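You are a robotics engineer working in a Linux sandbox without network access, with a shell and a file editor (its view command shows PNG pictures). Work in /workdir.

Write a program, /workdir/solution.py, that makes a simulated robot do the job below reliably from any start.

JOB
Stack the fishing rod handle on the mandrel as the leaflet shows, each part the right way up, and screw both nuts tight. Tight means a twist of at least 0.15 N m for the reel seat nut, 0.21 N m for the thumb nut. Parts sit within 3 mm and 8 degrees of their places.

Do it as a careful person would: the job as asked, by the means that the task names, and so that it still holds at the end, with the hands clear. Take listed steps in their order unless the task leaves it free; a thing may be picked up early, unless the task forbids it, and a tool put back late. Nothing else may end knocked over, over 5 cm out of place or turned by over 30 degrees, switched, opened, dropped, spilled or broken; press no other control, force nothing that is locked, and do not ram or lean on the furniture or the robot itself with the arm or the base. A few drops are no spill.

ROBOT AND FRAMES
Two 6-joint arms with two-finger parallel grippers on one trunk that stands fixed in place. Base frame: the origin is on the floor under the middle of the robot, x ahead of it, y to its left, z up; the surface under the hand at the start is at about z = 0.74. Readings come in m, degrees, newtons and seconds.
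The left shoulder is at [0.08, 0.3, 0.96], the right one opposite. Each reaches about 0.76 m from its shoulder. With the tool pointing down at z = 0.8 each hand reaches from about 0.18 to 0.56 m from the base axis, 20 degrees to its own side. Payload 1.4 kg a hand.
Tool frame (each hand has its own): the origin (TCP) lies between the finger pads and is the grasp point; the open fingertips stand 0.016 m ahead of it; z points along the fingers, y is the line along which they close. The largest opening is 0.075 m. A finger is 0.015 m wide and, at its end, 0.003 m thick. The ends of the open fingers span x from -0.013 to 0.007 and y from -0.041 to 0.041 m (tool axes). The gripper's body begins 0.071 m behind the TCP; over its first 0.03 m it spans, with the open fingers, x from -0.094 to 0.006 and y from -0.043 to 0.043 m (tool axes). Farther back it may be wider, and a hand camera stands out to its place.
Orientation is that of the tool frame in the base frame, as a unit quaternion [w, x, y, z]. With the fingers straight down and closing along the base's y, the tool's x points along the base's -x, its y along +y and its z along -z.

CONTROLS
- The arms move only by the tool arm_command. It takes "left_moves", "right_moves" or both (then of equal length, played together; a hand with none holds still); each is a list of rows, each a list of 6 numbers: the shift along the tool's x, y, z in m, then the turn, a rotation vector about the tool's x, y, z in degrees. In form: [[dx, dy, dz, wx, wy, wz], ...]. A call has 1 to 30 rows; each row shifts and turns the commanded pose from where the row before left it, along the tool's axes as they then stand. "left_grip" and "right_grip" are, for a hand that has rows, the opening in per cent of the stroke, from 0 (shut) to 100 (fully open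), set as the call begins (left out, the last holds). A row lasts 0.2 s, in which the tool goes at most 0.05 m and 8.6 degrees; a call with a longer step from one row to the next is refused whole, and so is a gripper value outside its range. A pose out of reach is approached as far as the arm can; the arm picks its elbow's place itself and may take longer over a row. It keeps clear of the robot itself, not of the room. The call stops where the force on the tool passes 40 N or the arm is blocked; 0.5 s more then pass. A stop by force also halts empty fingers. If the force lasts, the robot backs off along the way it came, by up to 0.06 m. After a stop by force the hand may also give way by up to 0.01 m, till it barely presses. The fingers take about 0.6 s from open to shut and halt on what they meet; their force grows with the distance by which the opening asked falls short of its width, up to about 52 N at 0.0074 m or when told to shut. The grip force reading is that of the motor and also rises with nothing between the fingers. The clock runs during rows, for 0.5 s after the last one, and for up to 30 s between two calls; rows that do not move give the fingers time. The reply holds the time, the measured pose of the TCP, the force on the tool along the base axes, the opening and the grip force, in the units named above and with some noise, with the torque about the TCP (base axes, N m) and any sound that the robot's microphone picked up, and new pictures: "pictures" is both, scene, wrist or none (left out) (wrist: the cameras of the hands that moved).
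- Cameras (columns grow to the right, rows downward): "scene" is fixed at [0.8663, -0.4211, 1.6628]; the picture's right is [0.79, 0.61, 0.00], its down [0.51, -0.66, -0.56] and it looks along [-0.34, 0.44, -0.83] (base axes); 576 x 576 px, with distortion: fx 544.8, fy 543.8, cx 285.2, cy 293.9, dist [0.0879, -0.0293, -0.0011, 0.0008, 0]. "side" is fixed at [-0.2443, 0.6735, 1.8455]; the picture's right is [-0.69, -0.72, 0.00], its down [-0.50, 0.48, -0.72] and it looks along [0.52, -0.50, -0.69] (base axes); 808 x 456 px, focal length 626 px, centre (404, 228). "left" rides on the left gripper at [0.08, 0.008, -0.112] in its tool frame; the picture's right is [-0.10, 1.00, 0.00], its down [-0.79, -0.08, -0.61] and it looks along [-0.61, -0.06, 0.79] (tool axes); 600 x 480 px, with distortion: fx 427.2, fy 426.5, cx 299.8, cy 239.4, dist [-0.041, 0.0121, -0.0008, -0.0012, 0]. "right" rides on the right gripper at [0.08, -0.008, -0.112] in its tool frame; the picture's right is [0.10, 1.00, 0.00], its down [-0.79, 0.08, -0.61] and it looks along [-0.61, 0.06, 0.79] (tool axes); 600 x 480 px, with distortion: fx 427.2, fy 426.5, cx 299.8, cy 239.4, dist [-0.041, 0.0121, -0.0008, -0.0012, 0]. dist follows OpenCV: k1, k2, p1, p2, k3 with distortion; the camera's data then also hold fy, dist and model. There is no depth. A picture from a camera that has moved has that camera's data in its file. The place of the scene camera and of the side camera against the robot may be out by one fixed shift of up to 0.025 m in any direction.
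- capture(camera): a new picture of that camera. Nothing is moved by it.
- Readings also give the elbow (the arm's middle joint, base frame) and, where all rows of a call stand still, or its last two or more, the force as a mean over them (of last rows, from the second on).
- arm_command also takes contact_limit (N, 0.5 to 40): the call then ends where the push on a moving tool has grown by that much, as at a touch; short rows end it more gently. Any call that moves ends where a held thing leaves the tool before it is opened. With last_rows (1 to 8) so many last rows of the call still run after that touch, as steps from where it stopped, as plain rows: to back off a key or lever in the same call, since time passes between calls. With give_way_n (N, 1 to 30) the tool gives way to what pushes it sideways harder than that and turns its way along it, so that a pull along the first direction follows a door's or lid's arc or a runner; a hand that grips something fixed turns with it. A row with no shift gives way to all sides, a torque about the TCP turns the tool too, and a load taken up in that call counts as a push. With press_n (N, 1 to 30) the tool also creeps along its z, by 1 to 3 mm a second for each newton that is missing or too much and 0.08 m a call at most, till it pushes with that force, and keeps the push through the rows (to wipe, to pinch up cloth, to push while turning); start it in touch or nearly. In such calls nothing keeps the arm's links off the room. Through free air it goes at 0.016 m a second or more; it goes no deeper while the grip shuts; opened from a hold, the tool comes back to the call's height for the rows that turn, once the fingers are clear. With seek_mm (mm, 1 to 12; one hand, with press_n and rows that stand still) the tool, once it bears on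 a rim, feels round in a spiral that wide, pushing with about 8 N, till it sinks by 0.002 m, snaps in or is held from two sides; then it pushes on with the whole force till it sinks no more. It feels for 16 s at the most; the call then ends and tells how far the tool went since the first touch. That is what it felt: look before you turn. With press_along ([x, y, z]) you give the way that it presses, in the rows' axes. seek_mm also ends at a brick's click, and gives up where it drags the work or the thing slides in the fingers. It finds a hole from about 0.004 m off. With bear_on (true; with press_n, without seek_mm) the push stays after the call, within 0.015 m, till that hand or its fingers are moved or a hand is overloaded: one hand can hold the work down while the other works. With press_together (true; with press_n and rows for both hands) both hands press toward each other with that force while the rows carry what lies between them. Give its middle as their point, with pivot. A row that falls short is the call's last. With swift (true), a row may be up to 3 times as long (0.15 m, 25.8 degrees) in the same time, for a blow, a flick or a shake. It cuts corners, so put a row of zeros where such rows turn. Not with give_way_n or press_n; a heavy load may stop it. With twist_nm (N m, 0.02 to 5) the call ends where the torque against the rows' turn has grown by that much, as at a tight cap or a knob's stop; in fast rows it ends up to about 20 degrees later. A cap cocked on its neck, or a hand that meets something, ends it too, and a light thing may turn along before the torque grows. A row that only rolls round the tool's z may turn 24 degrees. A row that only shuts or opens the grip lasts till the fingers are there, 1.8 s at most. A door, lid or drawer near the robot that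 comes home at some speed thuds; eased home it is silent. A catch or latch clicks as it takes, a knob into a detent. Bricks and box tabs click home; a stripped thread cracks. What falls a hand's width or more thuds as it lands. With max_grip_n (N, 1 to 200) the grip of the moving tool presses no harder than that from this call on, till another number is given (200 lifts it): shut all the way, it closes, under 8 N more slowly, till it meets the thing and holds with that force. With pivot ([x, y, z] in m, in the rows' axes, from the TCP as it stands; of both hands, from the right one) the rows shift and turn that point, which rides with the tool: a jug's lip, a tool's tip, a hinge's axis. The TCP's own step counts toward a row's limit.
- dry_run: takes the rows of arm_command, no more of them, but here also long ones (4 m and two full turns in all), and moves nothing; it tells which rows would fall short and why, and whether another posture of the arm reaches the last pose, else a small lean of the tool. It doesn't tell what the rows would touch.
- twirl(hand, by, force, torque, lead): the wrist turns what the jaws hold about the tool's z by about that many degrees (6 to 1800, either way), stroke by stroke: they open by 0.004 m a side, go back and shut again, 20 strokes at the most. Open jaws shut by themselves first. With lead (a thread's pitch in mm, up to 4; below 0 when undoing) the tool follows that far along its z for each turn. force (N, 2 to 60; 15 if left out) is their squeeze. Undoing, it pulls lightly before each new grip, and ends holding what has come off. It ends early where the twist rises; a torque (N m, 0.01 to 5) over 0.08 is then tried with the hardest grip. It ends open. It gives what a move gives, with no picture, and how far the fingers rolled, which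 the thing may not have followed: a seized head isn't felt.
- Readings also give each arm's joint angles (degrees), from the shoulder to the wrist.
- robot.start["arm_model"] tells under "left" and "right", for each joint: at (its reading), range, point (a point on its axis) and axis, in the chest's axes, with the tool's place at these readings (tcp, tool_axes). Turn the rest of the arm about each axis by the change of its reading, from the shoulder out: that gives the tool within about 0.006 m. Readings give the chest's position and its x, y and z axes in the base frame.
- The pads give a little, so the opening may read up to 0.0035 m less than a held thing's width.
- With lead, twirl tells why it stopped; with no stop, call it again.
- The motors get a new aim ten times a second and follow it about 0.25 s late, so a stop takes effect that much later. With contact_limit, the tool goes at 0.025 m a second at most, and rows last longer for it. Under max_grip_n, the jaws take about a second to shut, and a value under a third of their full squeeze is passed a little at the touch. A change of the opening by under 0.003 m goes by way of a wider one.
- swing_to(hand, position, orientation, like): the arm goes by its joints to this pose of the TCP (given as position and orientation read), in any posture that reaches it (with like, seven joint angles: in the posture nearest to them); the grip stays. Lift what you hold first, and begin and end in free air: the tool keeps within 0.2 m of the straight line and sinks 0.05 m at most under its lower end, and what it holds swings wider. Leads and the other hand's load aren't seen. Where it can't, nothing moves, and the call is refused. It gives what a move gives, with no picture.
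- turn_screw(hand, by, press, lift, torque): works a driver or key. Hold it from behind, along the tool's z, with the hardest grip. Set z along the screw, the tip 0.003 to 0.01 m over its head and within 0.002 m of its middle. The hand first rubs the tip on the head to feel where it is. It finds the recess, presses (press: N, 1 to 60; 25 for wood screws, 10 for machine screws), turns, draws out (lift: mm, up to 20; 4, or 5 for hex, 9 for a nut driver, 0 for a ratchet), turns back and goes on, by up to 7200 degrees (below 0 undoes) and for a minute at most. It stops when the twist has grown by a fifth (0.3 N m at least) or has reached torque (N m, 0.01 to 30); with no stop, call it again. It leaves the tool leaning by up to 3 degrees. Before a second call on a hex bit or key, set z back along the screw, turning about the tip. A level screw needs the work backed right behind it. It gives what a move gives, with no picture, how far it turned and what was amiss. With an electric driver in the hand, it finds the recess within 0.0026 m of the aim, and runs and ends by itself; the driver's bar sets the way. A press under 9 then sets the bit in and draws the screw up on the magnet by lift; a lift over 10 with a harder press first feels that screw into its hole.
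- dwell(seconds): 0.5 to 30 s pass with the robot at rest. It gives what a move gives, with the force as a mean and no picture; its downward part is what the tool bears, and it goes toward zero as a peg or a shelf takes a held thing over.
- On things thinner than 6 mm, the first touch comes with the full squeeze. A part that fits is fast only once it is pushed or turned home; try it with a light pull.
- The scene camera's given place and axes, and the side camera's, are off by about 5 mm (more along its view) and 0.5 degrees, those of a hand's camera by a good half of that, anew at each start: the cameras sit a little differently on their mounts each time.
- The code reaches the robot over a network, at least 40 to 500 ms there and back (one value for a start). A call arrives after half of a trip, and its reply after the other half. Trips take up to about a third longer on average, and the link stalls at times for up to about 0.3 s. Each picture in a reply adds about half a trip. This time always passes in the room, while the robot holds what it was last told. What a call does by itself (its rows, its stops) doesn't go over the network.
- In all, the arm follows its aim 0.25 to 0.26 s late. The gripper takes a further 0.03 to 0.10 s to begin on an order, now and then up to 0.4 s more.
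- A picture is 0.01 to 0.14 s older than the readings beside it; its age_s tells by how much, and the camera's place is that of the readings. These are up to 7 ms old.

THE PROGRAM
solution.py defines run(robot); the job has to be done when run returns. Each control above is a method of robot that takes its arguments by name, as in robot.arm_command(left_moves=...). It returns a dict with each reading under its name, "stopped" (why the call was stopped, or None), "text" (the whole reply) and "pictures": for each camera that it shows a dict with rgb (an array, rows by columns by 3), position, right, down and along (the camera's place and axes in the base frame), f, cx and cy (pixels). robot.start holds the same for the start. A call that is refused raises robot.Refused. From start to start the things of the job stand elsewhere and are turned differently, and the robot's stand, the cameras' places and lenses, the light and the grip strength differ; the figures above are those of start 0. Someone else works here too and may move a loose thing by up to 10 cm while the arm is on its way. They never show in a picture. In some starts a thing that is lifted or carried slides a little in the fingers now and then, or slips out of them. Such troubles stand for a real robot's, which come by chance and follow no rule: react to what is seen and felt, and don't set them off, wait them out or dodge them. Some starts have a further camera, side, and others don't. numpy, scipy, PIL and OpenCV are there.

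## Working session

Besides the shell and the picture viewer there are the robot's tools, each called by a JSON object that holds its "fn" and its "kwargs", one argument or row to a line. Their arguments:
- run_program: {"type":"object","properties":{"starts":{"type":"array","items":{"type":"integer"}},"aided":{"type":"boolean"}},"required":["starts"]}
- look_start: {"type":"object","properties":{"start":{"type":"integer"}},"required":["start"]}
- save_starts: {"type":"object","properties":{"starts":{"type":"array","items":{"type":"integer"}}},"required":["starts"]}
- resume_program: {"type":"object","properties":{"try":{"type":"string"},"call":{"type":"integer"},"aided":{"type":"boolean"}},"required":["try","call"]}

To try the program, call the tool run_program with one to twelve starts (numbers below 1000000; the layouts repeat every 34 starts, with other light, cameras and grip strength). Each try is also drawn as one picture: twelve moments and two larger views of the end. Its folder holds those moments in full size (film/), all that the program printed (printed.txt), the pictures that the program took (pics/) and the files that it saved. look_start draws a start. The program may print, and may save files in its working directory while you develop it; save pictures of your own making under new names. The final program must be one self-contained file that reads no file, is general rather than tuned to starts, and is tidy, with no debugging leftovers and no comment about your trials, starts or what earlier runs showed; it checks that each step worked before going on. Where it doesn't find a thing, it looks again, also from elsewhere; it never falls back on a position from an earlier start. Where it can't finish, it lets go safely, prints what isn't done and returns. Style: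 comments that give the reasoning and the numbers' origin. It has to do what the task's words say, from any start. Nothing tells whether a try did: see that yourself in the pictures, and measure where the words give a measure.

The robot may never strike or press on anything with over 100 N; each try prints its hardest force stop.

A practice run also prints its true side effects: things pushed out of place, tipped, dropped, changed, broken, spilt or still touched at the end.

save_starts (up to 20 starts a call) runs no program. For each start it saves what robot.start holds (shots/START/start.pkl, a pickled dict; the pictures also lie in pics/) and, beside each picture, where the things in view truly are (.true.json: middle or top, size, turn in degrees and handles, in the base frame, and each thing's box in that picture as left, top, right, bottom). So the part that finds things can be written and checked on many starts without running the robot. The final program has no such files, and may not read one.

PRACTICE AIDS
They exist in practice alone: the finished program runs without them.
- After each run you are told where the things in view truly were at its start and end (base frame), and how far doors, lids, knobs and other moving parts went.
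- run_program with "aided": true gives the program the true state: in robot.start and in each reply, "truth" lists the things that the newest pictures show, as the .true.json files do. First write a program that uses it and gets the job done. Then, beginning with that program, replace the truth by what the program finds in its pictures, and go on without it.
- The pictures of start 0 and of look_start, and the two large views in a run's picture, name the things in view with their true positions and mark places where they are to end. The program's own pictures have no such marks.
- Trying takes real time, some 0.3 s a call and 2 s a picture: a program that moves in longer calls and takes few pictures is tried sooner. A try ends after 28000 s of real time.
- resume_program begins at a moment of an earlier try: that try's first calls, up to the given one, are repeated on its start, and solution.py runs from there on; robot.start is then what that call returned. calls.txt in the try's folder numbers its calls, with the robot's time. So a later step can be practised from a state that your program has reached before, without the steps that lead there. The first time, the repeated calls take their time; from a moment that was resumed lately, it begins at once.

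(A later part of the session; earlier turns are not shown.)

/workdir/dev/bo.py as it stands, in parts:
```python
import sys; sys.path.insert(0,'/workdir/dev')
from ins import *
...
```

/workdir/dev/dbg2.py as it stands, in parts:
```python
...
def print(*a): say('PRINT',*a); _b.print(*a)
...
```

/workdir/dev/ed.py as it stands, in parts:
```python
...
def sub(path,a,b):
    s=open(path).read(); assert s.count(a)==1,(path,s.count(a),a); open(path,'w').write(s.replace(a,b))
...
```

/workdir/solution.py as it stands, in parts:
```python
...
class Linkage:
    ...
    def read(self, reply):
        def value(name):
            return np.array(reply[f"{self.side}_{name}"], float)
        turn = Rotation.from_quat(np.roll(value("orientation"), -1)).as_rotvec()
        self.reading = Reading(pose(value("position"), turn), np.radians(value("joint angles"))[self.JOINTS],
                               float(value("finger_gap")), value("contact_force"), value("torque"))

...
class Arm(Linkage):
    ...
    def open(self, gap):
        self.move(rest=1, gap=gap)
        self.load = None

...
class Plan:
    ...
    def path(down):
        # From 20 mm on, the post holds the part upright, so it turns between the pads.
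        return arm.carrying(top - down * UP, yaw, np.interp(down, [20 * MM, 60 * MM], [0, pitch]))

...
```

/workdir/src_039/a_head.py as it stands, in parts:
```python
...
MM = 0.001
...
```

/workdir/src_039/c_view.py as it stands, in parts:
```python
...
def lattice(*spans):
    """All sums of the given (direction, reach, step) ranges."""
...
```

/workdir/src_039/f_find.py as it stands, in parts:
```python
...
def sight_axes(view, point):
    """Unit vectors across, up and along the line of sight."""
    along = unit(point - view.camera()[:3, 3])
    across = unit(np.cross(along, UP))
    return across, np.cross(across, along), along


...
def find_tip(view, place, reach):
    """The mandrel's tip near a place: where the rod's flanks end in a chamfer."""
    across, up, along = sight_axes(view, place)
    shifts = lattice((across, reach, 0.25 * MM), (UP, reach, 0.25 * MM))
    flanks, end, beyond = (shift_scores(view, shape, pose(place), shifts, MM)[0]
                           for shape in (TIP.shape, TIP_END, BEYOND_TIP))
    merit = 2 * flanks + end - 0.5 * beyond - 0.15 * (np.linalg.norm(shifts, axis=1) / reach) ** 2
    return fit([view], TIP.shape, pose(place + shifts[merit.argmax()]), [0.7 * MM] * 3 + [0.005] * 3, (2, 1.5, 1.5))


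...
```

```bash
cd /workdir && cat > /tmp/chk.py <<'EOF'
import ast,builtins,symtable,re,collections
src=open('/workdir/solution.py').read()
import importlib.util,sys
sys.path.insert(0,'/workdir'); import solution
G=set(vars(solution))|set(dir(builtins))
def walk(t):
    for s in t.get_symbols():
        if s.is_global() and s.get_name() not in G: print('undefined',t.get_name(),s.get_name())
        if t.get_type()=='function' and s.is_local() and not s.is_referenced() and not any(s.get_name() in [x.get_name() for x in c.get_symbols()] for c in t.get_children()) and s.get_name() not in('_','self','.0'): print('unused local',t.get_name(),s.get_name())
    for c in t.get_children(): walk(c)
walk(symtable.symtable(src,'s','exec'))
cnt=collections.Counter(re.findall(r'\w+',src))
T=ast.parse(src)
for n in ast.walk(T):
    if isinstance(n,(ast.FunctionDef,ast.ClassDef)) and cnt[n.name]<2: print('unused',n.name)
    if isinstance(n,ast.Attribute) and cnt[n.attr]<2 and isinstance(n.ctx,ast.Store): print('unused attr',n.attr)
for k in vars(solution):
    if not k.startswith('__') and cnt[k]<2: print('unused global',k)
EOF
python3 /tmp/chk.py; rm -rf __pycache__
```

```text
unused local surface facing
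unused local outline eye
unused local outline spacing
unused local __init__ gap
unused local __init__ sign
unused local distance points
unused local developed level
unused local move step
unused local move turn_step
unused local plan_grid step
unused local find_tip up
unused local find_tip along
unused local block_yaw block
unused local block_yaw place
unused local block_yaw view
unused local likeness part
unused local examine spot
unused local things but
unused local route leg_cost
unused local plan_pick cost
unused local handy_place z
unused local stroke start
unused local wiggle frame
unused local hold_seat collar
unused local run_down press
```

```bash
cd /workdir && python3 - <<'EOF'
import sys; sys.path.insert(0,'/workdir/dev')
from ed import *
sub('src/f_find.py','''    across, up, along = sight_axes(view, place)
    shifts = lattice((across, reach, 0.25 * MM)''','''    across = sight_axes(view, place)[0]
    shifts = lattice((across, reach, 0.25 * MM)''')
EOF
rm -rf src_039; cp -r src src_039; sh dev/build.sh final; python3 /tmp/chk.py | grep -v "unused local"; rm -rf __pycache__; df -h . | tail -1; free -g | head -2
```

```text
/dev/vda        252G   15G   67G  18% /
               total        used        free      shared  buff/cache   available
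Mem:               3           0           3           0           0           3
```

{"fn": "run_program", "kwargs": {
  "starts": [60,61,62,63,64,65,66,67,68,69]
}}

```text
start 60: the program ran to its end; ended at 1937 s after 847 calls; force stops 0; side effects: none; picture: runs/039_start60/film.png
truly, at the start (base frame, m): butt cap middle [0.452, 0.242, 0.758], turned -95.0 degrees; dark burl ring middle [0.554, 0.363, 0.755], turned -95.0 degrees; cork ring middle [0.458, 0.307, 0.762], turned -95.0 degrees; green burl ring middle [0.542, 0.233, 0.755], turned -95.0 degrees; cork ring middle [0.464, 0.371, 0.762], turned -95.0 degrees; red burl ring middle [0.548, 0.298, 0.755], turned -95.0 degrees; trim ring middle [0.44, -0.221, 0.753], turned -88.0 degrees; reel seat middle [0.532, -0.283, 0.793], turned -88.0 degrees; wooden insert middle [0.401, 0.067, 0.759], turned -88.0 degrees; sliding hood middle [0.442, -0.286, 0.755], turned -88.0 degrees; cushion ring middle [0.495, -0.154, 0.759], turned -88.0 degrees; tapered foregrip middle [0.503, 0.302, 0.764], turned -95.0 degrees; winding check middle [0.485, -0.219, 0.753], turned -88.0 degrees; clamp washer middle [0.438, -0.156, 0.758], turned -88.0 degrees; reel seat nut middle [0.533, -0.218, 0.754], turned -88.0 degrees; thumb nut middle [0.538, -0.041, 0.747], turned -84.0 degrees
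truly, at the end (base frame, m): butt cap middle [0.5, 0.06, 0.773], turned -126.0 degrees; dark burl ring middle [0.5, 0.06, 0.788], turned -139.0 degrees; cork ring middle [0.5, 0.06, 0.807], turned -136.0 degrees; green burl ring middle [0.5, 0.06, 0.826], turned -127.0 degrees; cork ring middle [0.5, 0.06, 0.845], turned -138.0 degrees; red burl ring middle [0.5, 0.06, 0.864], turned -137.0 degrees; trim ring middle [0.5, 0.06, 0.874], turned -70.0 degrees; reel seat middle [0.5, 0.06, 0.922], turned -67.0 degrees; wooden insert middle [0.5, 0.06, 0.913], turned -76.0 degrees; sliding hood middle [0.5, 0.06, 0.939], turned -81.0 degrees; tapered foregrip middle [0.5, 0.061, 0.981], turned -128.0 degrees; winding check middle [0.342, 0.057, 0.748], turned -154.0 degrees; clamp washer middle [0.438, -0.156, 0.758], turned -88.0 degrees; reel seat nut middle [0.5, 0.06, 0.955], turned -90.0 degrees; thumb nut middle [0.538, -0.041, 0.747], turned -84.0 degrees; ring board middle [0.503, 0.302, 0.744], turned -95.0 degrees
sliding hood: it left the fingers
winding check: it left the fingers
Stopped: no winding check is in sight. Not done: winding check, clamp washer, thumb nut.

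start 61: the program ran to its end; ended at 1299 s after 823 calls; force stops 0; side effects: none; picture: runs/039_start61/film.png
truly, at the start (base frame, m): butt cap middle [0.558, 0.231, 0.758], turned -68.0 degrees; dark burl ring middle [0.593, 0.385, 0.755], turned -68.0 degrees; cork ring middle [0.534, 0.291, 0.762], turned -68.0 degrees; green burl ring middle [0.642, 0.264, 0.755], turned -68.0 degrees; cork ring middle [0.51, 0.351, 0.762], turned -68.0 degrees; red burl ring middle [0.618, 0.325, 0.755], turned -68.0 degrees; trim ring middle [0.374, -0.205, 0.753], turned -96.0 degrees; reel seat middle [0.458, -0.278, 0.793], turned -96.0 degrees; wooden insert middle [0.375, 0.147, 0.759], turned -96.0 degrees; sliding hood middle [0.368, -0.269, 0.755], turned -96.0 degrees; cushion ring middle [0.437, -0.145, 0.759], turned -96.0 degrees; tapered foregrip middle [0.576, 0.308, 0.764], turned -68.0 degrees; winding check middle [0.419, -0.209, 0.753], turned -96.0 degrees; clamp washer middle [0.381, -0.14, 0.758], turned -96.0 degrees; reel seat nut middle [0.467, -0.213, 0.754], turned -96.0 degrees; thumb nut middle [0.363, -0.038, 0.747], turned -91.0 degrees
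truly, at the end (base frame, m): butt cap middle [0.5, 0.06, 0.773], turned -67.0 degrees; dark burl ring middle [0.5, 0.06, 0.788], turned -93.0 degrees; cork ring middle [0.5, 0.06, 0.807], turned -102.0 degrees; green burl ring middle [0.5, 0.06, 0.826], turned -102.0 degrees; cork ring middle [0.5, 0.06, 0.845], turned -111.0 degrees; red burl ring middle [0.5, 0.06, 0.864], turned -29.0 degrees; trim ring middle [0.5, 0.06, 0.875], turned -66.0 degrees; reel seat middle [0.5, 0.06, 0.923], turned -66.0 degrees; wooden insert middle [0.5, 0.06, 0.914], turned -103.0 degrees; sliding hood middle [0.5, 0.06, 0.939], turned -85.0 degrees; cushion ring middle [0.5, 0.06, 0.948], turned -63.0 degrees; tapered foregrip middle [0.5, 0.059, 0.982], turned -100.0 degrees; winding check middle [0.5, 0.06, 1.001], turned -35.0 degrees; clamp washer middle [0.5, 0.06, 1.007], turned -53.0 degrees; reel seat nut middle [0.5, 0.06, 0.955], turned -87.0 degrees; thumb nut middle [0.5, 0.06, 1.014], turned 160.0 degrees
cork ring: it left the fingers
winding check: it left the fingers
winding check: it left the fingers
All parts are stacked and both nuts are tight.

start 62: the program ran to its end; ended at 1481 s after 830 calls; force stops 0; side effects: none; picture: runs/039_start62/film.png
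truly, at the start (base frame, m): butt cap middle [0.547, 0.246, 0.758], turned -99.0 degrees; dark burl ring middle [0.656, 0.361, 0.755], turned -99.0 degrees; cork ring middle [0.557, 0.31, 0.762], turned -99.0 degrees; green burl ring middle [0.636, 0.233, 0.755], turned -99.0 degrees; cork ring middle [0.567, 0.375, 0.762], turned -99.0 degrees; red burl ring middle [0.646, 0.297, 0.755], turned -99.0 degrees; trim ring middle [0.438, -0.219, 0.753], turned -87.0 degrees; reel seat middle [0.532, -0.279, 0.793], turned -87.0 degrees; wooden insert middle [0.464, 0.171, 0.759], turned -107.0 degrees; sliding hood middle [0.442, -0.284, 0.755], turned -87.0 degrees; cushion ring middle [0.491, -0.151, 0.759], turned -87.0 degrees; tapered foregrip middle [0.602, 0.304, 0.764], turned -99.0 degrees; winding check middle [0.483, -0.216, 0.753], turned -87.0 degrees; clamp washer middle [0.434, -0.154, 0.758], turned -87.0 degrees; reel seat nut middle [0.531, -0.214, 0.754], turned -87.0 degrees; thumb nut middle [0.356, 0.06, 0.747], turned -83.0 degrees
truly, at the end (base frame, m): butt cap middle [0.5, 0.06, 0.773], turned -120.0 degrees; dark burl ring middle [0.5, 0.06, 0.788], turned -137.0 degrees; cork ring middle [0.5, 0.06, 0.807], turned -134.0 degrees; green burl ring middle [0.5, 0.06, 0.826], turned -121.0 degrees; cork ring middle [0.5, 0.06, 0.845], turned -137.0 degrees; red burl ring middle [0.5, 0.06, 0.864], turned -135.0 degrees; trim ring middle [0.5, 0.06, 0.875], turned -63.0 degrees; reel seat middle [0.5, 0.06, 0.923], turned -66.0 degrees; wooden insert middle [0.5, 0.061, 0.914], turned -140.0 degrees; sliding hood middle [0.499, 0.061, 0.939], turned -67.0 degrees; cushion ring middle [0.5, 0.06, 0.948], turned -76.0 degrees; tapered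 foregrip middle [0.5, 0.06, 0.982], turned -132.0 degrees; winding check middle [0.5, 0.06, 1.001], turned -62.0 degrees; clamp washer middle [0.5, 0.06, 1.007], turned -51.0 degrees; reel seat nut middle [0.5, 0.06, 0.955], turned -90.0 degrees; thumb nut middle [0.5, 0.06, 1.014], turned -173.0 degrees
sliding hood: it left the fingers
winding check: it left the fingers
All parts are stacked and both nuts are tight.

start 63: the program ran to its end; ended at 1406 s after 820 calls; force stops 0; side effects: none; picture: runs/039_start63/film.png
truly, at the start (base frame, m): butt cap middle [0.54, 0.25, 0.758], turned -91.0 degrees; dark burl ring middle [0.633, 0.378, 0.755], turned -91.0 degrees; cork ring middle [0.542, 0.315, 0.762], turned -91.0 degrees; green burl ring middle [0.63, 0.248, 0.755], turned -91.0 degrees; cork ring middle [0.543, 0.38, 0.762], turned -91.0 degrees; red burl ring middle [0.632, 0.313, 0.755], turned -91.0 degrees; trim ring middle [0.398, -0.2, 0.753], turned -90.0 degrees; reel seat middle [0.488, -0.264, 0.793], turned -90.0 degrees; wooden insert middle [0.444, 0.2, 0.759], turned -104.0 degrees; sliding hood middle [0.398, -0.265, 0.755], turned -90.0 degrees; cushion ring middle [0.455, -0.134, 0.759], turned -90.0 degrees; tapered foregrip middle [0.587, 0.314, 0.764], turned -91.0 degrees; winding check middle [0.443, -0.199, 0.753], turned -90.0 degrees; clamp washer middle [0.398, -0.135, 0.758], turned -90.0 degrees; reel seat nut middle [0.491, -0.199, 0.754], turned -90.0 degrees; thumb nut middle [0.466, -0.036, 0.747], turned -76.0 degrees
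truly, at the end (base frame, m): butt cap middle [0.5, 0.06, 0.773], turned -125.0 degrees; dark burl ring middle [0.5, 0.06, 0.788], turned -136.0 degrees; cork ring middle [0.5, 0.06, 0.845], turned -124.0 degrees; green burl ring middle [0.5, 0.06, 0.826], turned -121.0 degrees; cork ring middle [0.5, 0.06, 0.807], turned -133.0 degrees; red burl ring middle [0.501, 0.06, 0.864], turned -137.0 degrees; trim ring middle [0.5, 0.06, 0.875], turned -69.0 degrees; reel seat middle [0.5, 0.06, 0.923], turned -66.0 degrees; wooden insert middle [0.501, 0.061, 0.914], turned -133.0 degrees; sliding hood middle [0.5, 0.061, 0.939], turned -106.0 degrees; cushion ring middle [0.5, 0.061, 0.948], turned -72.0 degrees; tapered foregrip middle [0.5, 0.06, 0.982], turned -129.0 degrees; winding check middle [0.5, 0.06, 1.001], turned -66.0 degrees; clamp washer middle [0.5, 0.06, 1.007], turned -53.0 degrees; reel seat nut middle [0.5, 0.06, 0.955], turned -97.0 degrees; thumb nut middle [0.5, 0.06, 1.014], turned 178.0 degrees
dark burl ring: it left the fingers
sliding hood: it left the fingers
All parts are stacked and both nuts are tight.

start 64: the program ran to its end; ended at 1240 s after 752 calls; force stops 0; side effects: none; picture: runs/039_start64/film.png
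truly, at the start (base frame, m): butt cap middle [0.391, 0.233, 0.758], turned -79.0 degrees; dark burl ring middle [0.455, 0.377, 0.755], turned -79.0 degrees; cork ring middle [0.379, 0.296, 0.762], turned -79.0 degrees; green burl ring middle [0.479, 0.25, 0.755], turned -79.0 degrees; cork ring middle [0.367, 0.36, 0.762], turned -79.0 degrees; red burl ring middle [0.467, 0.313, 0.755], turned -79.0 degrees; trim ring middle [0.424, -0.195, 0.753], turned -86.0 degrees; reel seat middle [0.519, -0.253, 0.793], turned -86.0 degrees; wooden insert middle [0.398, 0.048, 0.759], turned -73.0 degrees; sliding hood middle [0.429, -0.26, 0.755], turned -86.0 degrees; cushion ring middle [0.476, -0.126, 0.759], turned -86.0 degrees; tapered foregrip middle [0.423, 0.305, 0.764], turned -79.0 degrees; winding check middle [0.469, -0.192, 0.753], turned -86.0 degrees; clamp washer middle [0.419, -0.13, 0.758], turned -86.0 degrees; reel seat nut middle [0.517, -0.188, 0.754], turned -86.0 degrees; thumb nut middle [0.556, -0.039, 0.747], turned -108.0 degrees
truly, at the end (base frame, m): butt cap middle [0.5, 0.06, 0.773], turned -140.0 degrees; dark burl ring middle [0.5, 0.06, 0.788], turned -102.0 degrees; cork ring middle [0.5, 0.06, 0.807], turned -106.0 degrees; green burl ring middle [0.5, 0.06, 0.826], turned -102.0 degrees; cork ring middle [0.5, 0.06, 0.845], turned -137.0 degrees; red burl ring middle [0.5, 0.06, 0.864], turned -31.0 degrees; trim ring middle [0.5, 0.06, 0.875], turned -67.0 degrees; reel seat middle [0.5, 0.06, 0.923], turned -67.0 degrees; wooden insert middle [0.501, 0.06, 0.914], turned -91.0 degrees; sliding hood middle [0.5, 0.06, 0.939], turned -75.0 degrees; cushion ring middle [0.5, 0.06, 0.948], turned -71.0 degrees; tapered foregrip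 middle [0.5, 0.06, 0.982], turned -107.0 degrees; winding check middle [0.5, 0.06, 1.001], turned -67.0 degrees; clamp washer middle [0.5, 0.06, 1.007], turned -46.0 degrees; reel seat nut middle [0.5, 0.06, 0.955], turned -93.0 degrees; thumb nut middle [0.5, 0.06, 1.014], turned 175.0 degrees
butt cap: it left the fingers
All parts are stacked and both nuts are tight.

start 65: the program ran to its end; ended at 1152 s after 781 calls; force stops 0; side effects: none; picture: runs/039_start65/film.png
truly, at the start (base frame, m): butt cap middle [0.375, 0.295, 0.758], turned -114.0 degrees; dark burl ring middle [0.511, 0.376, 0.755], turned -114.0 degrees; cork ring middle [0.402, 0.355, 0.762], turned -114.0 degrees; green burl ring middle [0.457, 0.258, 0.755], turned -114.0 degrees; cork ring middle [0.429, 0.414, 0.762], turned -114.0 degrees; red burl ring middle [0.484, 0.317, 0.755], turned -114.0 degrees; trim ring middle [0.384, -0.197, 0.753], turned -108.0 degrees; reel seat middle [0.45, -0.286, 0.793], turned -108.0 degrees; wooden insert middle [0.437, 0.167, 0.759], turned -95.0 degrees; sliding hood middle [0.364, -0.259, 0.755], turned -108.0 degrees; cushion ring middle [0.458, -0.152, 0.759], turned -108.0 degrees; tapered foregrip middle [0.443, 0.336, 0.764], turned -114.0 degrees; winding check middle [0.427, -0.21, 0.753], turned -108.0 degrees; clamp washer middle [0.403, -0.135, 0.758], turned -108.0 degrees; reel seat nut middle [0.472, -0.225, 0.754], turned -108.0 degrees; thumb nut middle [0.402, -0.028, 0.747], turned -106.0 degrees
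truly, at the end (base frame, m): butt cap middle [0.5, 0.06, 0.773], turned -139.0 degrees; dark burl ring middle [0.5, 0.06, 0.788], turned -139.0 degrees; cork ring middle [0.5, 0.06, 0.845], turned -153.0 degrees; green burl ring middle [0.5, 0.059, 0.826], turned -136.0 degrees; cork ring middle [0.5, 0.06, 0.807], turned -135.0 degrees; red burl ring middle [0.5, 0.06, 0.864], turned -137.0 degrees; trim ring middle [0.5, 0.06, 0.875], turned -86.0 degrees; reel seat middle [0.5, 0.06, 0.923], turned -68.0 degrees; wooden insert middle [0.5, 0.059, 0.914], turned -109.0 degrees; sliding hood middle [0.5, 0.059, 0.939], turned -107.0 degrees; tapered foregrip middle [0.5, 0.06, 0.982], turned -104.0 degrees; winding check middle [0.5, 0.06, 1.001], turned -44.0 degrees; clamp washer middle [0.5, 0.06, 1.007], turned -54.0 degrees; reel seat nut middle [0.5, 0.06, 0.955], turned -89.0 degrees; thumb nut middle [0.5, 0.06, 1.014], turned 153.0 degrees; ring board middle [0.443, 0.336, 0.744], turned -114.0 degrees
tapered foregrip: it isn't where it was
winding check: it left the fingers
All parts are stacked and both nuts are tight.

start 66: the program ran to its end; ended at 1187 s after 824 calls; force stops 0; side effects: none; picture: runs/039_start66/film.png
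truly, at the start (base frame, m): butt cap middle [0.391, 0.278, 0.758], turned -116.0 degrees; dark burl ring middle [0.528, 0.356, 0.755], turned -116.0 degrees; cork ring middle [0.419, 0.337, 0.762], turned -116.0 degrees; green burl ring middle [0.472, 0.239, 0.755], turned -116.0 degrees; cork ring middle [0.447, 0.395, 0.762], turned -116.0 degrees; red burl ring middle [0.5, 0.298, 0.755], turned -116.0 degrees; trim ring middle [0.47, -0.197, 0.753], turned -112.0 degrees; reel seat middle [0.529, -0.291, 0.793], turned -112.0 degrees; wooden insert middle [0.408, 0.049, 0.759], turned -60.0 degrees; sliding hood middle [0.445, -0.258, 0.755], turned -112.0 degrees; cushion ring middle [0.547, -0.158, 0.759], turned -112.0 degrees; tapered foregrip middle [0.46, 0.317, 0.764], turned -116.0 degrees; winding check middle [0.511, -0.214, 0.753], turned -112.0 degrees; clamp washer middle [0.494, -0.137, 0.758], turned -112.0 degrees; reel seat nut middle [0.556, -0.232, 0.754], turned -112.0 degrees; thumb nut middle [0.367, -0.018, 0.747], turned -70.0 degrees
truly, at the end (base frame, m): butt cap middle [0.5, 0.06, 0.773], turned -140.0 degrees; dark burl ring middle [0.5, 0.06, 0.788], turned -152.0 degrees; cork ring middle [0.5, 0.06, 0.845], turned -149.0 degrees; green burl ring middle [0.5, 0.06, 0.826], turned -137.0 degrees; cork ring middle [0.5, 0.06, 0.807], turned -137.0 degrees; red burl ring middle [0.5, 0.06, 0.864], turned 150.0 degrees; trim ring middle [0.501, 0.06, 0.875], turned -88.0 degrees; reel seat middle [0.501, 0.06, 0.923], turned -68.0 degrees; wooden insert middle [0.501, 0.061, 0.914], turned -68.0 degrees; sliding hood middle [0.501, 0.061, 0.939], turned 51.0 degrees; cushion ring middle [0.5, 0.061, 0.948], turned -71.0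 degrees; tapered foregrip middle [0.5, 0.06, 0.982], turned -139.0 degrees; winding check middle [0.501, 0.06, 1.001], turned -72.0 degrees; clamp washer middle [0.5, 0.06, 1.007], turned -51.0 degrees; reel seat nut middle [0.501, 0.06, 0.955], turned -96.0 degrees; thumb nut middle [0.5, 0.06, 1.014], turned -177.0 degrees
sliding hood: it left the fingers
cushion ring: it left the fingers
All parts are stacked and both nuts are tight.

start 67: the program ran to its end; ended at 1110 s after 760 calls; force stops 0; side effects: none; picture: runs/039_start67/film.png
truly, at the start (base frame, m): butt cap middle [0.336, 0.288, 0.758], turned -121.0 degrees; dark burl ring middle [0.48, 0.352, 0.755], turned -121.0 degrees; cork ring middle [0.37, 0.343, 0.762], turned -121.0 degrees; green burl ring middle [0.413, 0.241, 0.755], turned -121.0 degrees; cork ring middle [0.404, 0.399, 0.762], turned -121.0 degrees; red burl ring middle [0.447, 0.296, 0.755], turned -121.0 degrees; trim ring middle [0.451, -0.203, 0.753], turned -75.0 degrees; reel seat middle [0.554, -0.243, 0.793], turned -75.0 degrees; wooden insert middle [0.564, 0.139, 0.759], turned -126.0 degrees; sliding hood middle [0.467, -0.266, 0.755], turned -75.0 degrees; cushion ring middle [0.489, -0.126, 0.759], turned -75.0 degrees; tapered foregrip middle [0.408, 0.32, 0.764], turned -121.0 degrees; winding check middle [0.494, -0.192, 0.753], turned -75.0 degrees; clamp washer middle [0.434, -0.141, 0.758], turned -75.0 degrees; reel seat nut middle [0.54, -0.179, 0.754], turned -75.0 degrees; thumb nut middle [0.553, -0.031, 0.747], turned -68.0 degrees
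truly, at the end (base frame, m): butt cap middle [0.501, 0.06, 0.773], turned -73.0 degrees; dark burl ring middle [0.5, 0.06, 0.788], turned -158.0 degrees; cork ring middle [0.5, 0.06, 0.845], turned -172.0 degrees; green burl ring middle [0.5, 0.06, 0.826], turned -140.0 degrees; cork ring middle [0.5, 0.06, 0.807], turned 176.0 degrees; red burl ring middle [0.501, 0.06, 0.864], turned 150.0 degrees; trim ring middle [0.501, 0.06, 0.875], turned -49.0 degrees; reel seat middle [0.5, 0.06, 0.923], turned -34.0 degrees; wooden insert middle [0.5, 0.06, 0.914], turned -138.0 degrees; sliding hood middle [0.5, 0.06, 0.939], turned -36.0 degrees; cushion ring middle [0.5, 0.06, 0.948], turned -53.0 degrees; tapered foregrip middle [0.5, 0.06, 0.982], turned -143.0 degrees; winding check middle [0.5, 0.06, 1.001], turned -72.0 degrees; clamp washer middle [0.5, 0.06, 1.007], turned -46.0 degrees; reel seat nut middle [0.5, 0.06, 0.955], turned -64.0 degrees; thumb nut middle [0.5, 0.06, 1.014], turned 132.0 degrees
winding check: it left the fingers
All parts are stacked and both nuts are tight.

start 68: the program ran to its end; ended at 1373 s after 769 calls; force stops 0; side effects: none; picture: runs/039_start68/film.png
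truly, at the start (base frame, m): butt cap middle [0.524, 0.262, 0.758], turned -102.0 degrees; dark burl ring middle [0.639, 0.371, 0.755], turned -102.0 degrees; cork ring middle [0.538, 0.326, 0.762], turned -102.0 degrees; green burl ring middle [0.612, 0.244, 0.755], turned -102.0 degrees; cork ring middle [0.551, 0.39, 0.762], turned -102.0 degrees; red burl ring middle [0.626, 0.308, 0.755], turned -102.0 degrees; trim ring middle [0.432, -0.202, 0.753], turned -88.0 degrees; reel seat middle [0.524, -0.264, 0.793], turned -88.0 degrees; wooden insert middle [0.401, 0.141, 0.759], turned -98.0 degrees; sliding hood middle [0.434, -0.267, 0.755], turned -88.0 degrees; cushion ring middle [0.487, -0.135, 0.759], turned -88.0 degrees; tapered foregrip middle [0.582, 0.317, 0.764], turned -102.0 degrees; winding check middle [0.477, -0.2, 0.753], turned -88.0 degrees; clamp washer middle [0.43, -0.137, 0.758], turned -88.0 degrees; reel seat nut middle [0.525, -0.199, 0.754], turned -88.0 degrees; thumb nut middle [0.402, 0.01, 0.747], turned -125.0 degrees
truly, at the end (base frame, m): butt cap middle [0.5, 0.06, 0.773], turned -127.0 degrees; dark burl ring middle [0.5, 0.06, 0.788], turned -140.0 degrees; cork ring middle [0.5, 0.06, 0.807], turned -135.0 degrees; green burl ring middle [0.5, 0.06, 0.826], turned -135.0 degrees; cork ring middle [0.5, 0.06, 0.845], turned -139.0 degrees; red burl ring middle [0.5, 0.06, 0.864], turned -136.0 degrees; trim ring middle [0.5, 0.06, 0.875], turned -70.0 degrees; reel seat middle [0.5, 0.06, 0.923], turned -68.0 degrees; wooden insert middle [0.5, 0.06, 0.914], turned -113.0 degrees; sliding hood middle [0.5, 0.06, 0.939], turned -73.0 degrees; cushion ring middle [0.5, 0.06, 0.948], turned -76.0 degrees; tapered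 foregrip middle [0.5, 0.06, 0.982], turned -139.0 degrees; winding check middle [0.5, 0.06, 1.001], turned -69.0 degrees; clamp washer middle [0.5, 0.06, 1.007], turned -48.0 degrees; reel seat nut middle [0.5, 0.06, 0.955], turned -99.0 degrees; thumb nut middle [0.5, 0.06, 1.014], turned 143.0 degrees
All parts are stacked and both nuts are tight.

start 69: the program ran to its end; ended at 999 s after 349 calls; force stops 1, the hardest at 40 N; side effects: none; picture: runs/039_start69/film.png
truly, at the start (base frame, m): butt cap middle [0.57, 0.25, 0.758], turned -82.0 degrees; dark burl ring middle [0.641, 0.392, 0.755], turned -82.0 degrees; cork ring middle [0.561, 0.315, 0.762], turned -82.0 degrees; green burl ring middle [0.659, 0.263, 0.755], turned -82.0 degrees; cork ring middle [0.552, 0.379, 0.762], turned -82.0 degrees; red burl ring middle [0.65, 0.327, 0.755], turned -82.0 degrees; trim ring middle [0.434, -0.197, 0.753], turned -90.0 degrees; reel seat middle [0.524, -0.261, 0.793], turned -90.0 degrees; wooden insert middle [0.379, 0.035, 0.759], turned -56.0 degrees; sliding hood middle [0.434, -0.262, 0.755], turned -90.0 degrees; cushion ring middle [0.49, -0.132, 0.759], turned -90.0 degrees; tapered foregrip middle [0.605, 0.321, 0.764], turned -82.0 degrees; winding check middle [0.479, -0.197, 0.753], turned -90.0 degrees; clamp washer middle [0.433, -0.132, 0.758], turned -90.0 degrees; reel seat nut middle [0.527, -0.196, 0.754], turned -90.0 degrees; thumb nut middle [0.495, -0.061, 0.747], turned -79.0 degrees
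truly, at the end (base frame, m): butt cap middle [0.5, 0.06, 0.773], turned -43.0 degrees; dark burl ring middle [0.641, 0.392, 0.755], turned -82.0 degrees; cork ring middle [0.561, 0.315, 0.762], turned -82.0 degrees; green burl ring middle [0.659, 0.263, 0.755], turned -82.0 degrees; cork ring middle [0.552, 0.379, 0.762], turned -82.0 degrees; red burl ring middle [0.65, 0.328, 0.755], turned -82.0 degrees; trim ring middle [0.434, -0.197, 0.753], turned -90.0 degrees; reel seat middle [0.524, -0.261, 0.793], turned -90.0 degrees; wooden insert middle [0.379, 0.035, 0.759], turned -56.0 degrees; sliding hood middle [0.434, -0.262, 0.755], turned -90.0 degrees; cushion ring middle [0.49, -0.132, 0.759], turned -90.0 degrees; tapered foregrip middle [0.605, 0.321, 0.764], turned -82.0 degrees; winding check middle [0.479, -0.197, 0.753], turned -90.0 degrees; clamp washer middle [0.433, -0.132, 0.758], turned -90.0 degrees; reel seat nut middle [0.527, -0.196, 0.754], turned -90.0 degrees; thumb nut middle [0.495, -0.061, 0.747], turned -79.0 degrees
butt cap: it left the fingers
butt cap: it fell beside the rod
butt cap: it left the fingers
butt cap: it stands elsewhere than planned
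butt cap: it left the fingers
butt cap: it stands elsewhere than planned
butt cap: it stands elsewhere than planned
butt cap: it left the fingers
butt cap: it stands elsewhere than planned
butt cap: it left the fingers
butt cap: it stands elsewhere than planned
butt cap: it left the fingers
butt cap: the fingers didn't close on it
Stopped: all attempts failed. Not done: butt cap, dark burl ring, cork ring, green burl ring, cork ring, red burl ring, trim ring, reel seat, wooden insert, sliding hood, cushion ring, reel seat nut, tapered foregrip, winding check, clamp washer, thumb nut.
```

```bash
cd /workdir; ls runs/039_start69 runs/039_start69/pics | head -20; ls runs/039_start69/pics | wc -l; ls runs/039_start60/pics | wc -l; sed -n 1,3p runs/039_start69/calls.txt | cut -c1-300; grep -n "scene" runs/039_start69/calls.txt | cut -c1-100; grep -n "scene" runs/039_start60/calls.txt | cut -c1-100; cat dev/dbg2.py
```

```text
runs/039_start69:
calls.txt
film
film.png
pics
printed.txt
solution.py

runs/039_start69/pics:
000_left.json
000_left.png
000_right.json
000_right.png
000_scene.json
000_scene.png
000_side.json
000_side.png
001_left.json
001_left.png
002_right.json
266
522
1 0.1 s capture
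2 0.3 s capture
3 1.9 s arm_command


import pickle as _pickle, time as _time, builtins as _b, os as _os
np.set_printoptions(precision=1,suppress=True,linewidth=200)
_f=open('out.txt','w'); _S=[None]; _k=open('keep.pkl','wb'); _c=open('crops.pkl','wb'); _part=['']
def say(*a):
    if a[0]=='==': _part[0]=a[1]
    _b.print(*a,file=_f,flush=True)
def print(*a): say('PRINT',*a); _b.print(*a)
def keep(bench,tag,data):
    if tag=='survey': data=([a.errors for a in bench.arms],[(p.name,f) for p,f in bench.places.items()],[(s.part.name,s.view.arm.side,s.above,s.frame()[:3,3]-bench.places[s.part],sight_axes(s.view,bench.places[s.part]+s.above*UP)) for s in data])
    _pickle.dump((tag,_S[0].n,_part[0],data),_k); _k.flush()
def true_now(name): return [(t['centre'],t['yaw'],t['tilt']) for t in _S[0].truth if t['name']==name]
def show(view,text,*items,size=160):
    U=[view.pixels(seen_outline(view,sh,f.frame,1.5*MM)[0]) for sh,f in items]
    sh,f=items[0]; h=min(sh.height,.03); q=apply(inverse(view.camera()),apply(f.frame,[0,0,h/2-.004*(len(items)-1)])); c=view.pixels(q); half=view.focal[0]*.026/max(q[2],.05)
    k=size/2/half; A=np.array([[-k,0,size/2+k*c[0]],[0,-k,size/2+k*c[1]]])
    im=np.clip(cv2.warpAffine(view.rgb,A,(size,size),flags=cv2.INTER_CUBIC)*1.25,0,255).astype(np.uint8)
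    for u,col in zip(U,[(255,0,255),(0,255,255)]):
        for p in u@A[:,:2].T+A[:,2]:
            if abs(p).max()<5000: cv2.circle(im,(int(p[0]*16),int(p[1]*16)),6,col,-1,cv2.LINE_AA,4)
    cv2.putText(im,f'{_S[0].n} {text} '+' '.join(f'{f.score*100:.0f}' for _,f in items),(2,11),0,0.38,(0,0,0),2,cv2.LINE_AA)
    cv2.putText(im,f'{_S[0].n} {text} '+' '.join(f'{f.score*100:.0f}' for _,f in items),(2,11),0,0.38,(255,255,0),1,cv2.LINE_AA)
    _pickle.dump((_S[0].n,text,_part[0],im),_c); _c.flush()
class _Spy:
    def __init__(s,r): s.r=r; s.start=r.start; s.Refused=r.Refused; s.n=0; s.t0=_time.time(); s.f=open('log.pkl','wb'); s.truth=[]; s.note('start',{},r.start)
    def note(s,name,kw,rep):
        if rep.get('pictures'): s.truth=rep.get('truth',[])
        if _os.environ.get('NOLOG'): return
        q=dict(rep); q['pictures']={c:{**p,'rgb':cv2.imencode('.png',np.asarray(p['rgb']))[1]} for c,p in rep.get('pictures',{}).items()}
        _pickle.dump((name,kw,q),s.f); s.f.flush()
    def __getattr__(s,name):
        def call(**kw):
            rep=getattr(s.r,name)(**kw); s.n+=1; s.note(name,kw,rep)
            o=f'  #{s.n} {name[:3]} t{rep.get("time_s",0):.0f}/{_time.time()-s.t0:.0f}'
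            for k in('left','right'):
                if k+'_moves' in kw and k+'_position' in rep: o+=f" {k[0].upper()}{len(kw[k+'_moves'])} {np.array(rep[k+'_position'])*1e3} F{np.array(rep[k+'_contact_force'])} Tz{rep[k+'_torque'][2]} g{rep[k+'_finger_gap']*1e3:.1f}/{rep[k+'_finger_force']:.0f}"
            extra=[l for l in rep['text'].split('\n') if not l.startswith(('time_s','left_','right_','chest','left joints','right joints','pictures','truth','taken','stops so far'))]
            say(o,*rep.get('pictures',{}),*extra)
            return rep
        return call
def spy(r): _S[0]=_Spy(r); return _S[0]
```

View /workdir/runs/039_start60/film.png

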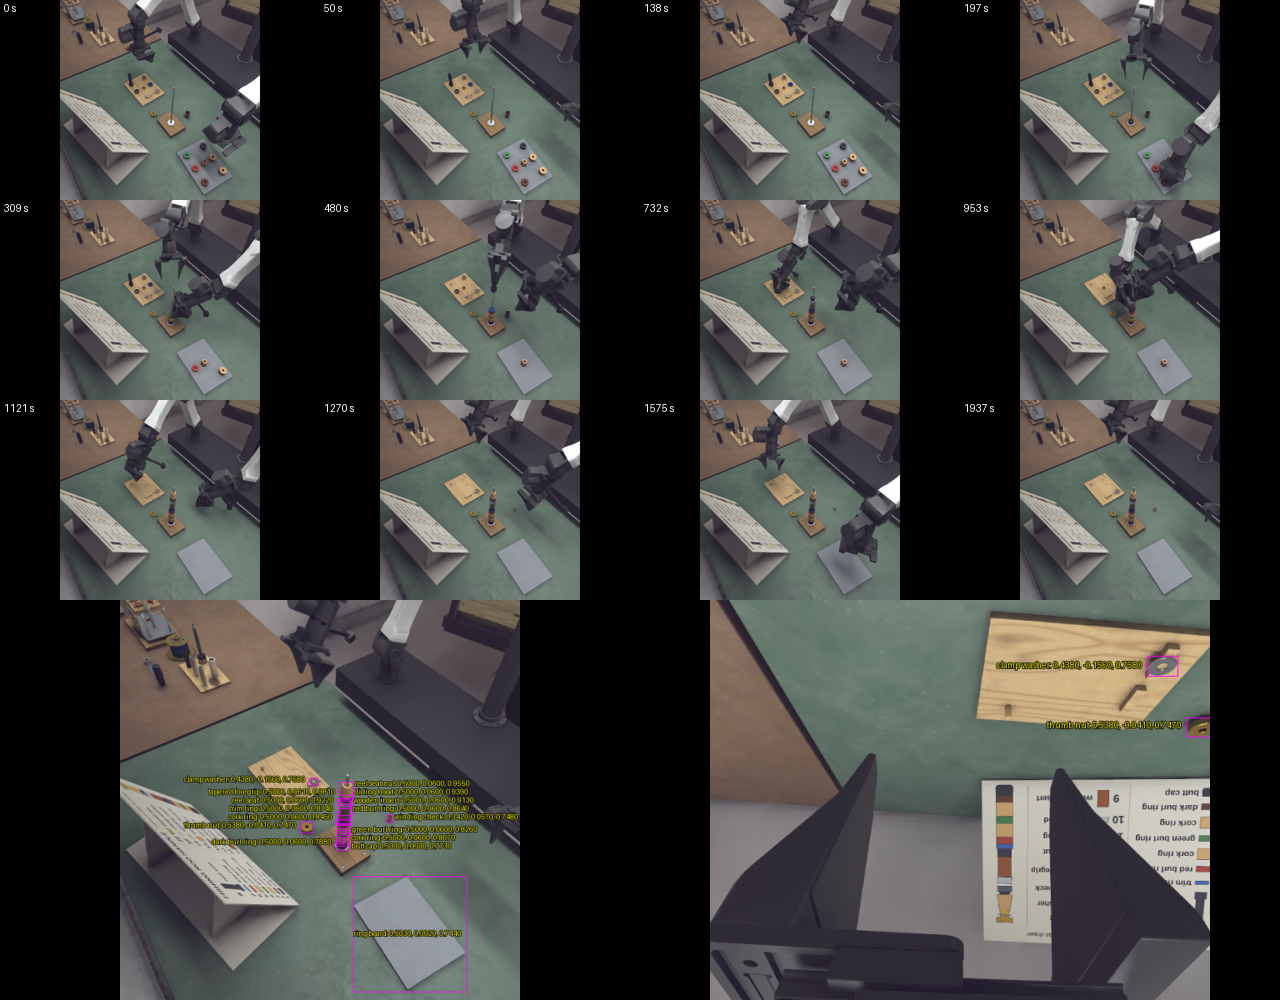

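```bash
cd /workdir && ls runs/039_start60/pics | grep -E "scene|side" | grep png | tr '\n' ' '; echo; ls runs/039_start60/pics | grep png | tail -75 | tr '\n' ' '; echo; ls runs/039_start69/pics | grep png | sed 's/.png//' | tr '\n' ' ' | cut -c300-1200; echo; cat runs/039_start60/pics/001_left.json | tr -d ' \n' | cut -c1-600; echo; cat dev/ins.py | head -50; cat src/g_cal.py | sed -n 1,200p | grep -n "def " ; cat src/d_kin.py
```

```text
000_scene.png 000_side.png 073_scene.png 074_side.png 392_scene.png 393_side.png 646_scene.png 647_side.png 683_scene.png 684_side.png 
749_left.png 751_left.png 753_left.png 755_left.png 758_right.png 761_left.png 763_left.png 766_left.png 768_left.png 770_left.png 772_left.png 774_right.png 776_right.png 778_right.png 780_right.png 782_right.png 784_right.png 787_right.png 789_left.png 791_right.png 793_right.png 795_right.png 797_right.png 799_right.png 801_right.png 803_right.png 805_left.png 807_right.png 810_right.png 812_right.png 814_right.png 816_right.png 818_right.png 821_left.png 823_left.png 825_left.png 827_left.png 829_left.png 831_left.png 833_left.png 836_right.png 838_right.png 840_right.png 842_right.png 844_left.png 846_left.png 848_left.png 850_left.png 852_left.png 854_left.png 856_left.png 858_left.png 861_right.png 863_right.png 865_right.png 867_right.png 869_left.png 871_left.png 873_left.png 875_right.png 877_left.png 879_left.png 881_right.png 883_right.png 885_right.png 888_right.png 890_right.png 892_right.png 895_right.png 897_right.png 899_right.png 901_right.png 903_right.png 905_right.png 907_right.png 
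eft 076_left 078_left 084_scene 085_side 088_left 090_left 102_left 103_right 105_left 106_right 121_left 125_scene 126_side 128_left 130_left 132_left 135_left 137_left 148_scene 149_side 151_left 153_left 155_left 159_right 162_right 167_left 169_left 181_scene 182_side 184_left 186_left 188_left 191_left 196_left 201_right 203_right 208_left 210_left 223_scene 224_side 226_left 228_left 230_left 234_right 236_right 239_right 241_right 254_scene 255_side 257_left 259_left 261_left 265_right 268_right 272_left 275_left 285_scene 286_side 288_left 290_left 292_left 294_left 296_left 298_left 301_right 305_left 307_left 309_left 311_left 314_right 316_right 319_right 321_right 323_right 325_left 327_left 330_left 332_left 334_left 337_right 339_left 341_left 343_left 346_right 348_left 350_right 353_right 355_right 357_right 359_right 361_right 363_right 365_right 368_left 371_left 373_lef

{"position":[0.3187,0.3084,0.9953],"right":[0.0993,0.9951,0.0051],"down":[0.7837,-0.0814,0.6159],"along":[0.6132,-0.0572,-0.7878],"f":427.2,"cx":299.8,"cy":239.4,"fy":426.5,"dist":[-0.041,0.0121,-0.0008,-0.0012,0],"model":"radial","age_s":0.032}

from rp import *
PN={p.name:p for p in PARTS}; PN['mandrel']=MANDREL
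def insp(name,true=None,dedup=True):
    r=Run(name); seen=[]
    for k in r.K:
        if k[0]!='inspect': continue
        nv,mid,pl=k[3]; n=k[1]; part=PN[k[2] or 'red burl ring']
        caps=[i for i in range(n+1) if r.L[i][0]=='capture'][-nv:]
        T=[t for i in caps for t in r.L[i][2].get('truth',[]) if t['name']==part.name and np.linalg.norm(np.array(t['centre'][:2])-mid[:2])<.025]
        if true is not None and bool(T)!=true: continue
        if dedup and any(p is part and np.linalg.norm(m-mid)<.006 for p,m in seen): continue
        seen.append((part,mid))
        scr=[(SHAPES.get(a,ROD),f) for a,f in pl]
        yield name,n,part,mid,[r.view(i,scr) for i in caps],(T[0] if T else None)
def crop(v,F,sh,size=200,draw=False):
    q=apply(inverse(v.camera()),apply(F,sh.middle)); c=v.pixels(q); half=v.focal[0]*.021/q[2]; k=size/2/half; A=np.array([[-k,0,size/2+k*c[0]],[0,-k,size/2+k*c[1]]])
    im=(np.clip(cv2.warpAffine(v.rgb,A,(size,size),flags=cv2.INTER_CUBIC)/200,0,1)**.7*255).astype(np.uint8)
    if draw:
        for p in v.pixels(seen_outline(v,sh,F,1.5*MM)[0])@A[:,:2].T+A[:,2]: cv2.circle(im,(int(p[0]*16),int(p[1]*16)),8,(255,0,255),-1,cv2.LINE_AA,4)
    return im
8:    def __init__(self, view, part, seen, above=0.0, plumb=False):
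19:    def frame(self):
24:def triangulate(sightings, z, doubt=2 * MM):
37:def calibrate(arms, sightings):
43:    def seen_with(errors):
72:def colour_fault(view, part, frame):
79:def detect(view, parts):
99:def assign(sightings, parts):
121:def likeness(part, views, fits):
131:def any_way_up(view, part, spot):
155:def examine(views, part, spot):
157:    def borne_out(guess):


# -------------------------------------------------------------------- arms

@dataclass(eq=False)
class Reading:
    pose: np.ndarray
    joints: np.ndarray
    gap: float
    force: np.ndarray
    torque: np.ndarray


class Linkage:
    """An arm's joints, and the errors between what is read and what is true."""

    JOINTS = [0, 1, 3, 4, 5, 6]  # the third of the seven readings is a dummy
    STIFFNESS = np.array([300, 400, 250, 14, 14, 14])  # N m per radian by which a joint falls behind its aim

    def __init__(self, start, side):
        model = start["arm_model"][side]
        chest = pose(start["chest position"])
        chest[:3, :3] = np.array(start["chest axes"]).T
        self.side = side
        self.rest = np.radians(model["at"])[self.JOINTS]
        self.limits = np.radians(model["range"])[self.JOINTS]
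        self.points = apply(chest, np.array(model["point"])[self.JOINTS])
        self.axes = unit(np.array(model["axis"])[self.JOINTS] @ chest[:3, :3].T)
        self.rest_pose = chest @ pose(model["tcp"], turn_of(np.array(model["tool_axes"]).T))
        self.set_errors(np.zeros(15))
        self.read(start)

    def set_errors(self, errors):
        """Six joint zeros, the camera mount's shift and turn, the TCP's shift at the start."""
        self.errors, self.known = errors, {}
        self.base = pose(self.rest_pose[:3, 3] + errors[12:] - self.chain(self.rest + errors[:6])[0][:3, 3])

    def read(self, reply):
        def value(name):
            return np.array(reply[f"{self.side}_{name}"], float)
        turn = Rotation.from_quat(np.roll(value("orientation"), -1)).as_rotvec()
        self.reading = Reading(pose(value("position"), turn), np.radians(value("joint angles"))[self.JOINTS],
                               float(value("finger_gap")), value("contact_force"), value("torque"))

    def chain(self, joints):
        """The tool's pose and each joint's point and axis."""
        frame, points, axes = np.eye(4), [], []
        for point, axis, angle in zip(self.points, self.axes, joints - self.rest):
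            points.append(apply(frame, point))
            axes.append(frame[:3, :3] @ axis)
            link = pose(turn=axis * angle)
            link[:3, 3] = point - link[:3, :3] @ point
            frame = frame @ link
        return frame @ self.rest_pose, np.array(points), np.array(axes)

    def solve(self, goal):
        """Joint angles for a pose, and whether they meet it."""
        joints = self.rest.copy()
        for _ in range(40):
            frame, points, axes = self.chain(joints)
            shift, turn = difference(goal, frame)
            miss = np.r_[shift, 0.2 * turn]  # a radian weighs as 0.2 m, the hand's length
            if np.linalg.norm(miss) < 0.05 * MM:
                return joints, True
            slope = np.r_[np.cross(axes, frame[:3, 3] - points).T, 0.2 * axes.T]
            step = np.linalg.solve(slope.T @ slope + 1e-4 * np.eye(6), slope.T @ miss)
            joints = np.clip(joints + step * min(1, 0.4 / abs(step).max()), *self.limits.T)
        return joints, False

    def true_pose(self, reading=None):
        """Where the tool truly is at a reading, or now."""
        reading = reading or self.reading
        if reading not in self.known:
            change = self.chain(reading.joints + self.errors[:6])[0] @ inverse(self.chain(reading.joints)[0])
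            self.known[reading] = self.base @ change @ reading.pose
        return self.known[reading]

    def as_read(self, goal):
        """The reading at which the tool truly stands at the goal."""
        goal = inverse(self.base) @ goal
        joints = self.solve(goal)[0]
        return self.chain(joints - self.errors[:6])[0] @ inverse(self.chain(joints)[0]) @ goal

    def pushing(self, frame, force):
        """The aim with which the tool, held at frame, exerts just this force."""
        at, points, axes = self.chain(self.solve(frame)[0])
        slope = np.r_[np.cross(axes, at[:3, 3] - points).T, axes.T]
        give = slope @ (slope.T @ np.r_[force, 0, 0, 0] / self.STIFFNESS)
        return moved(frame, give[:3], give[3:])

    def bearing(self, position):
        """The yaw from the shoulder to a position; with the fingers along it, the wrist is straight."""
        away = np.asarray(position) - self.points[0]
        return np.degrees(np.arctan2(away[1], away[0]))
```

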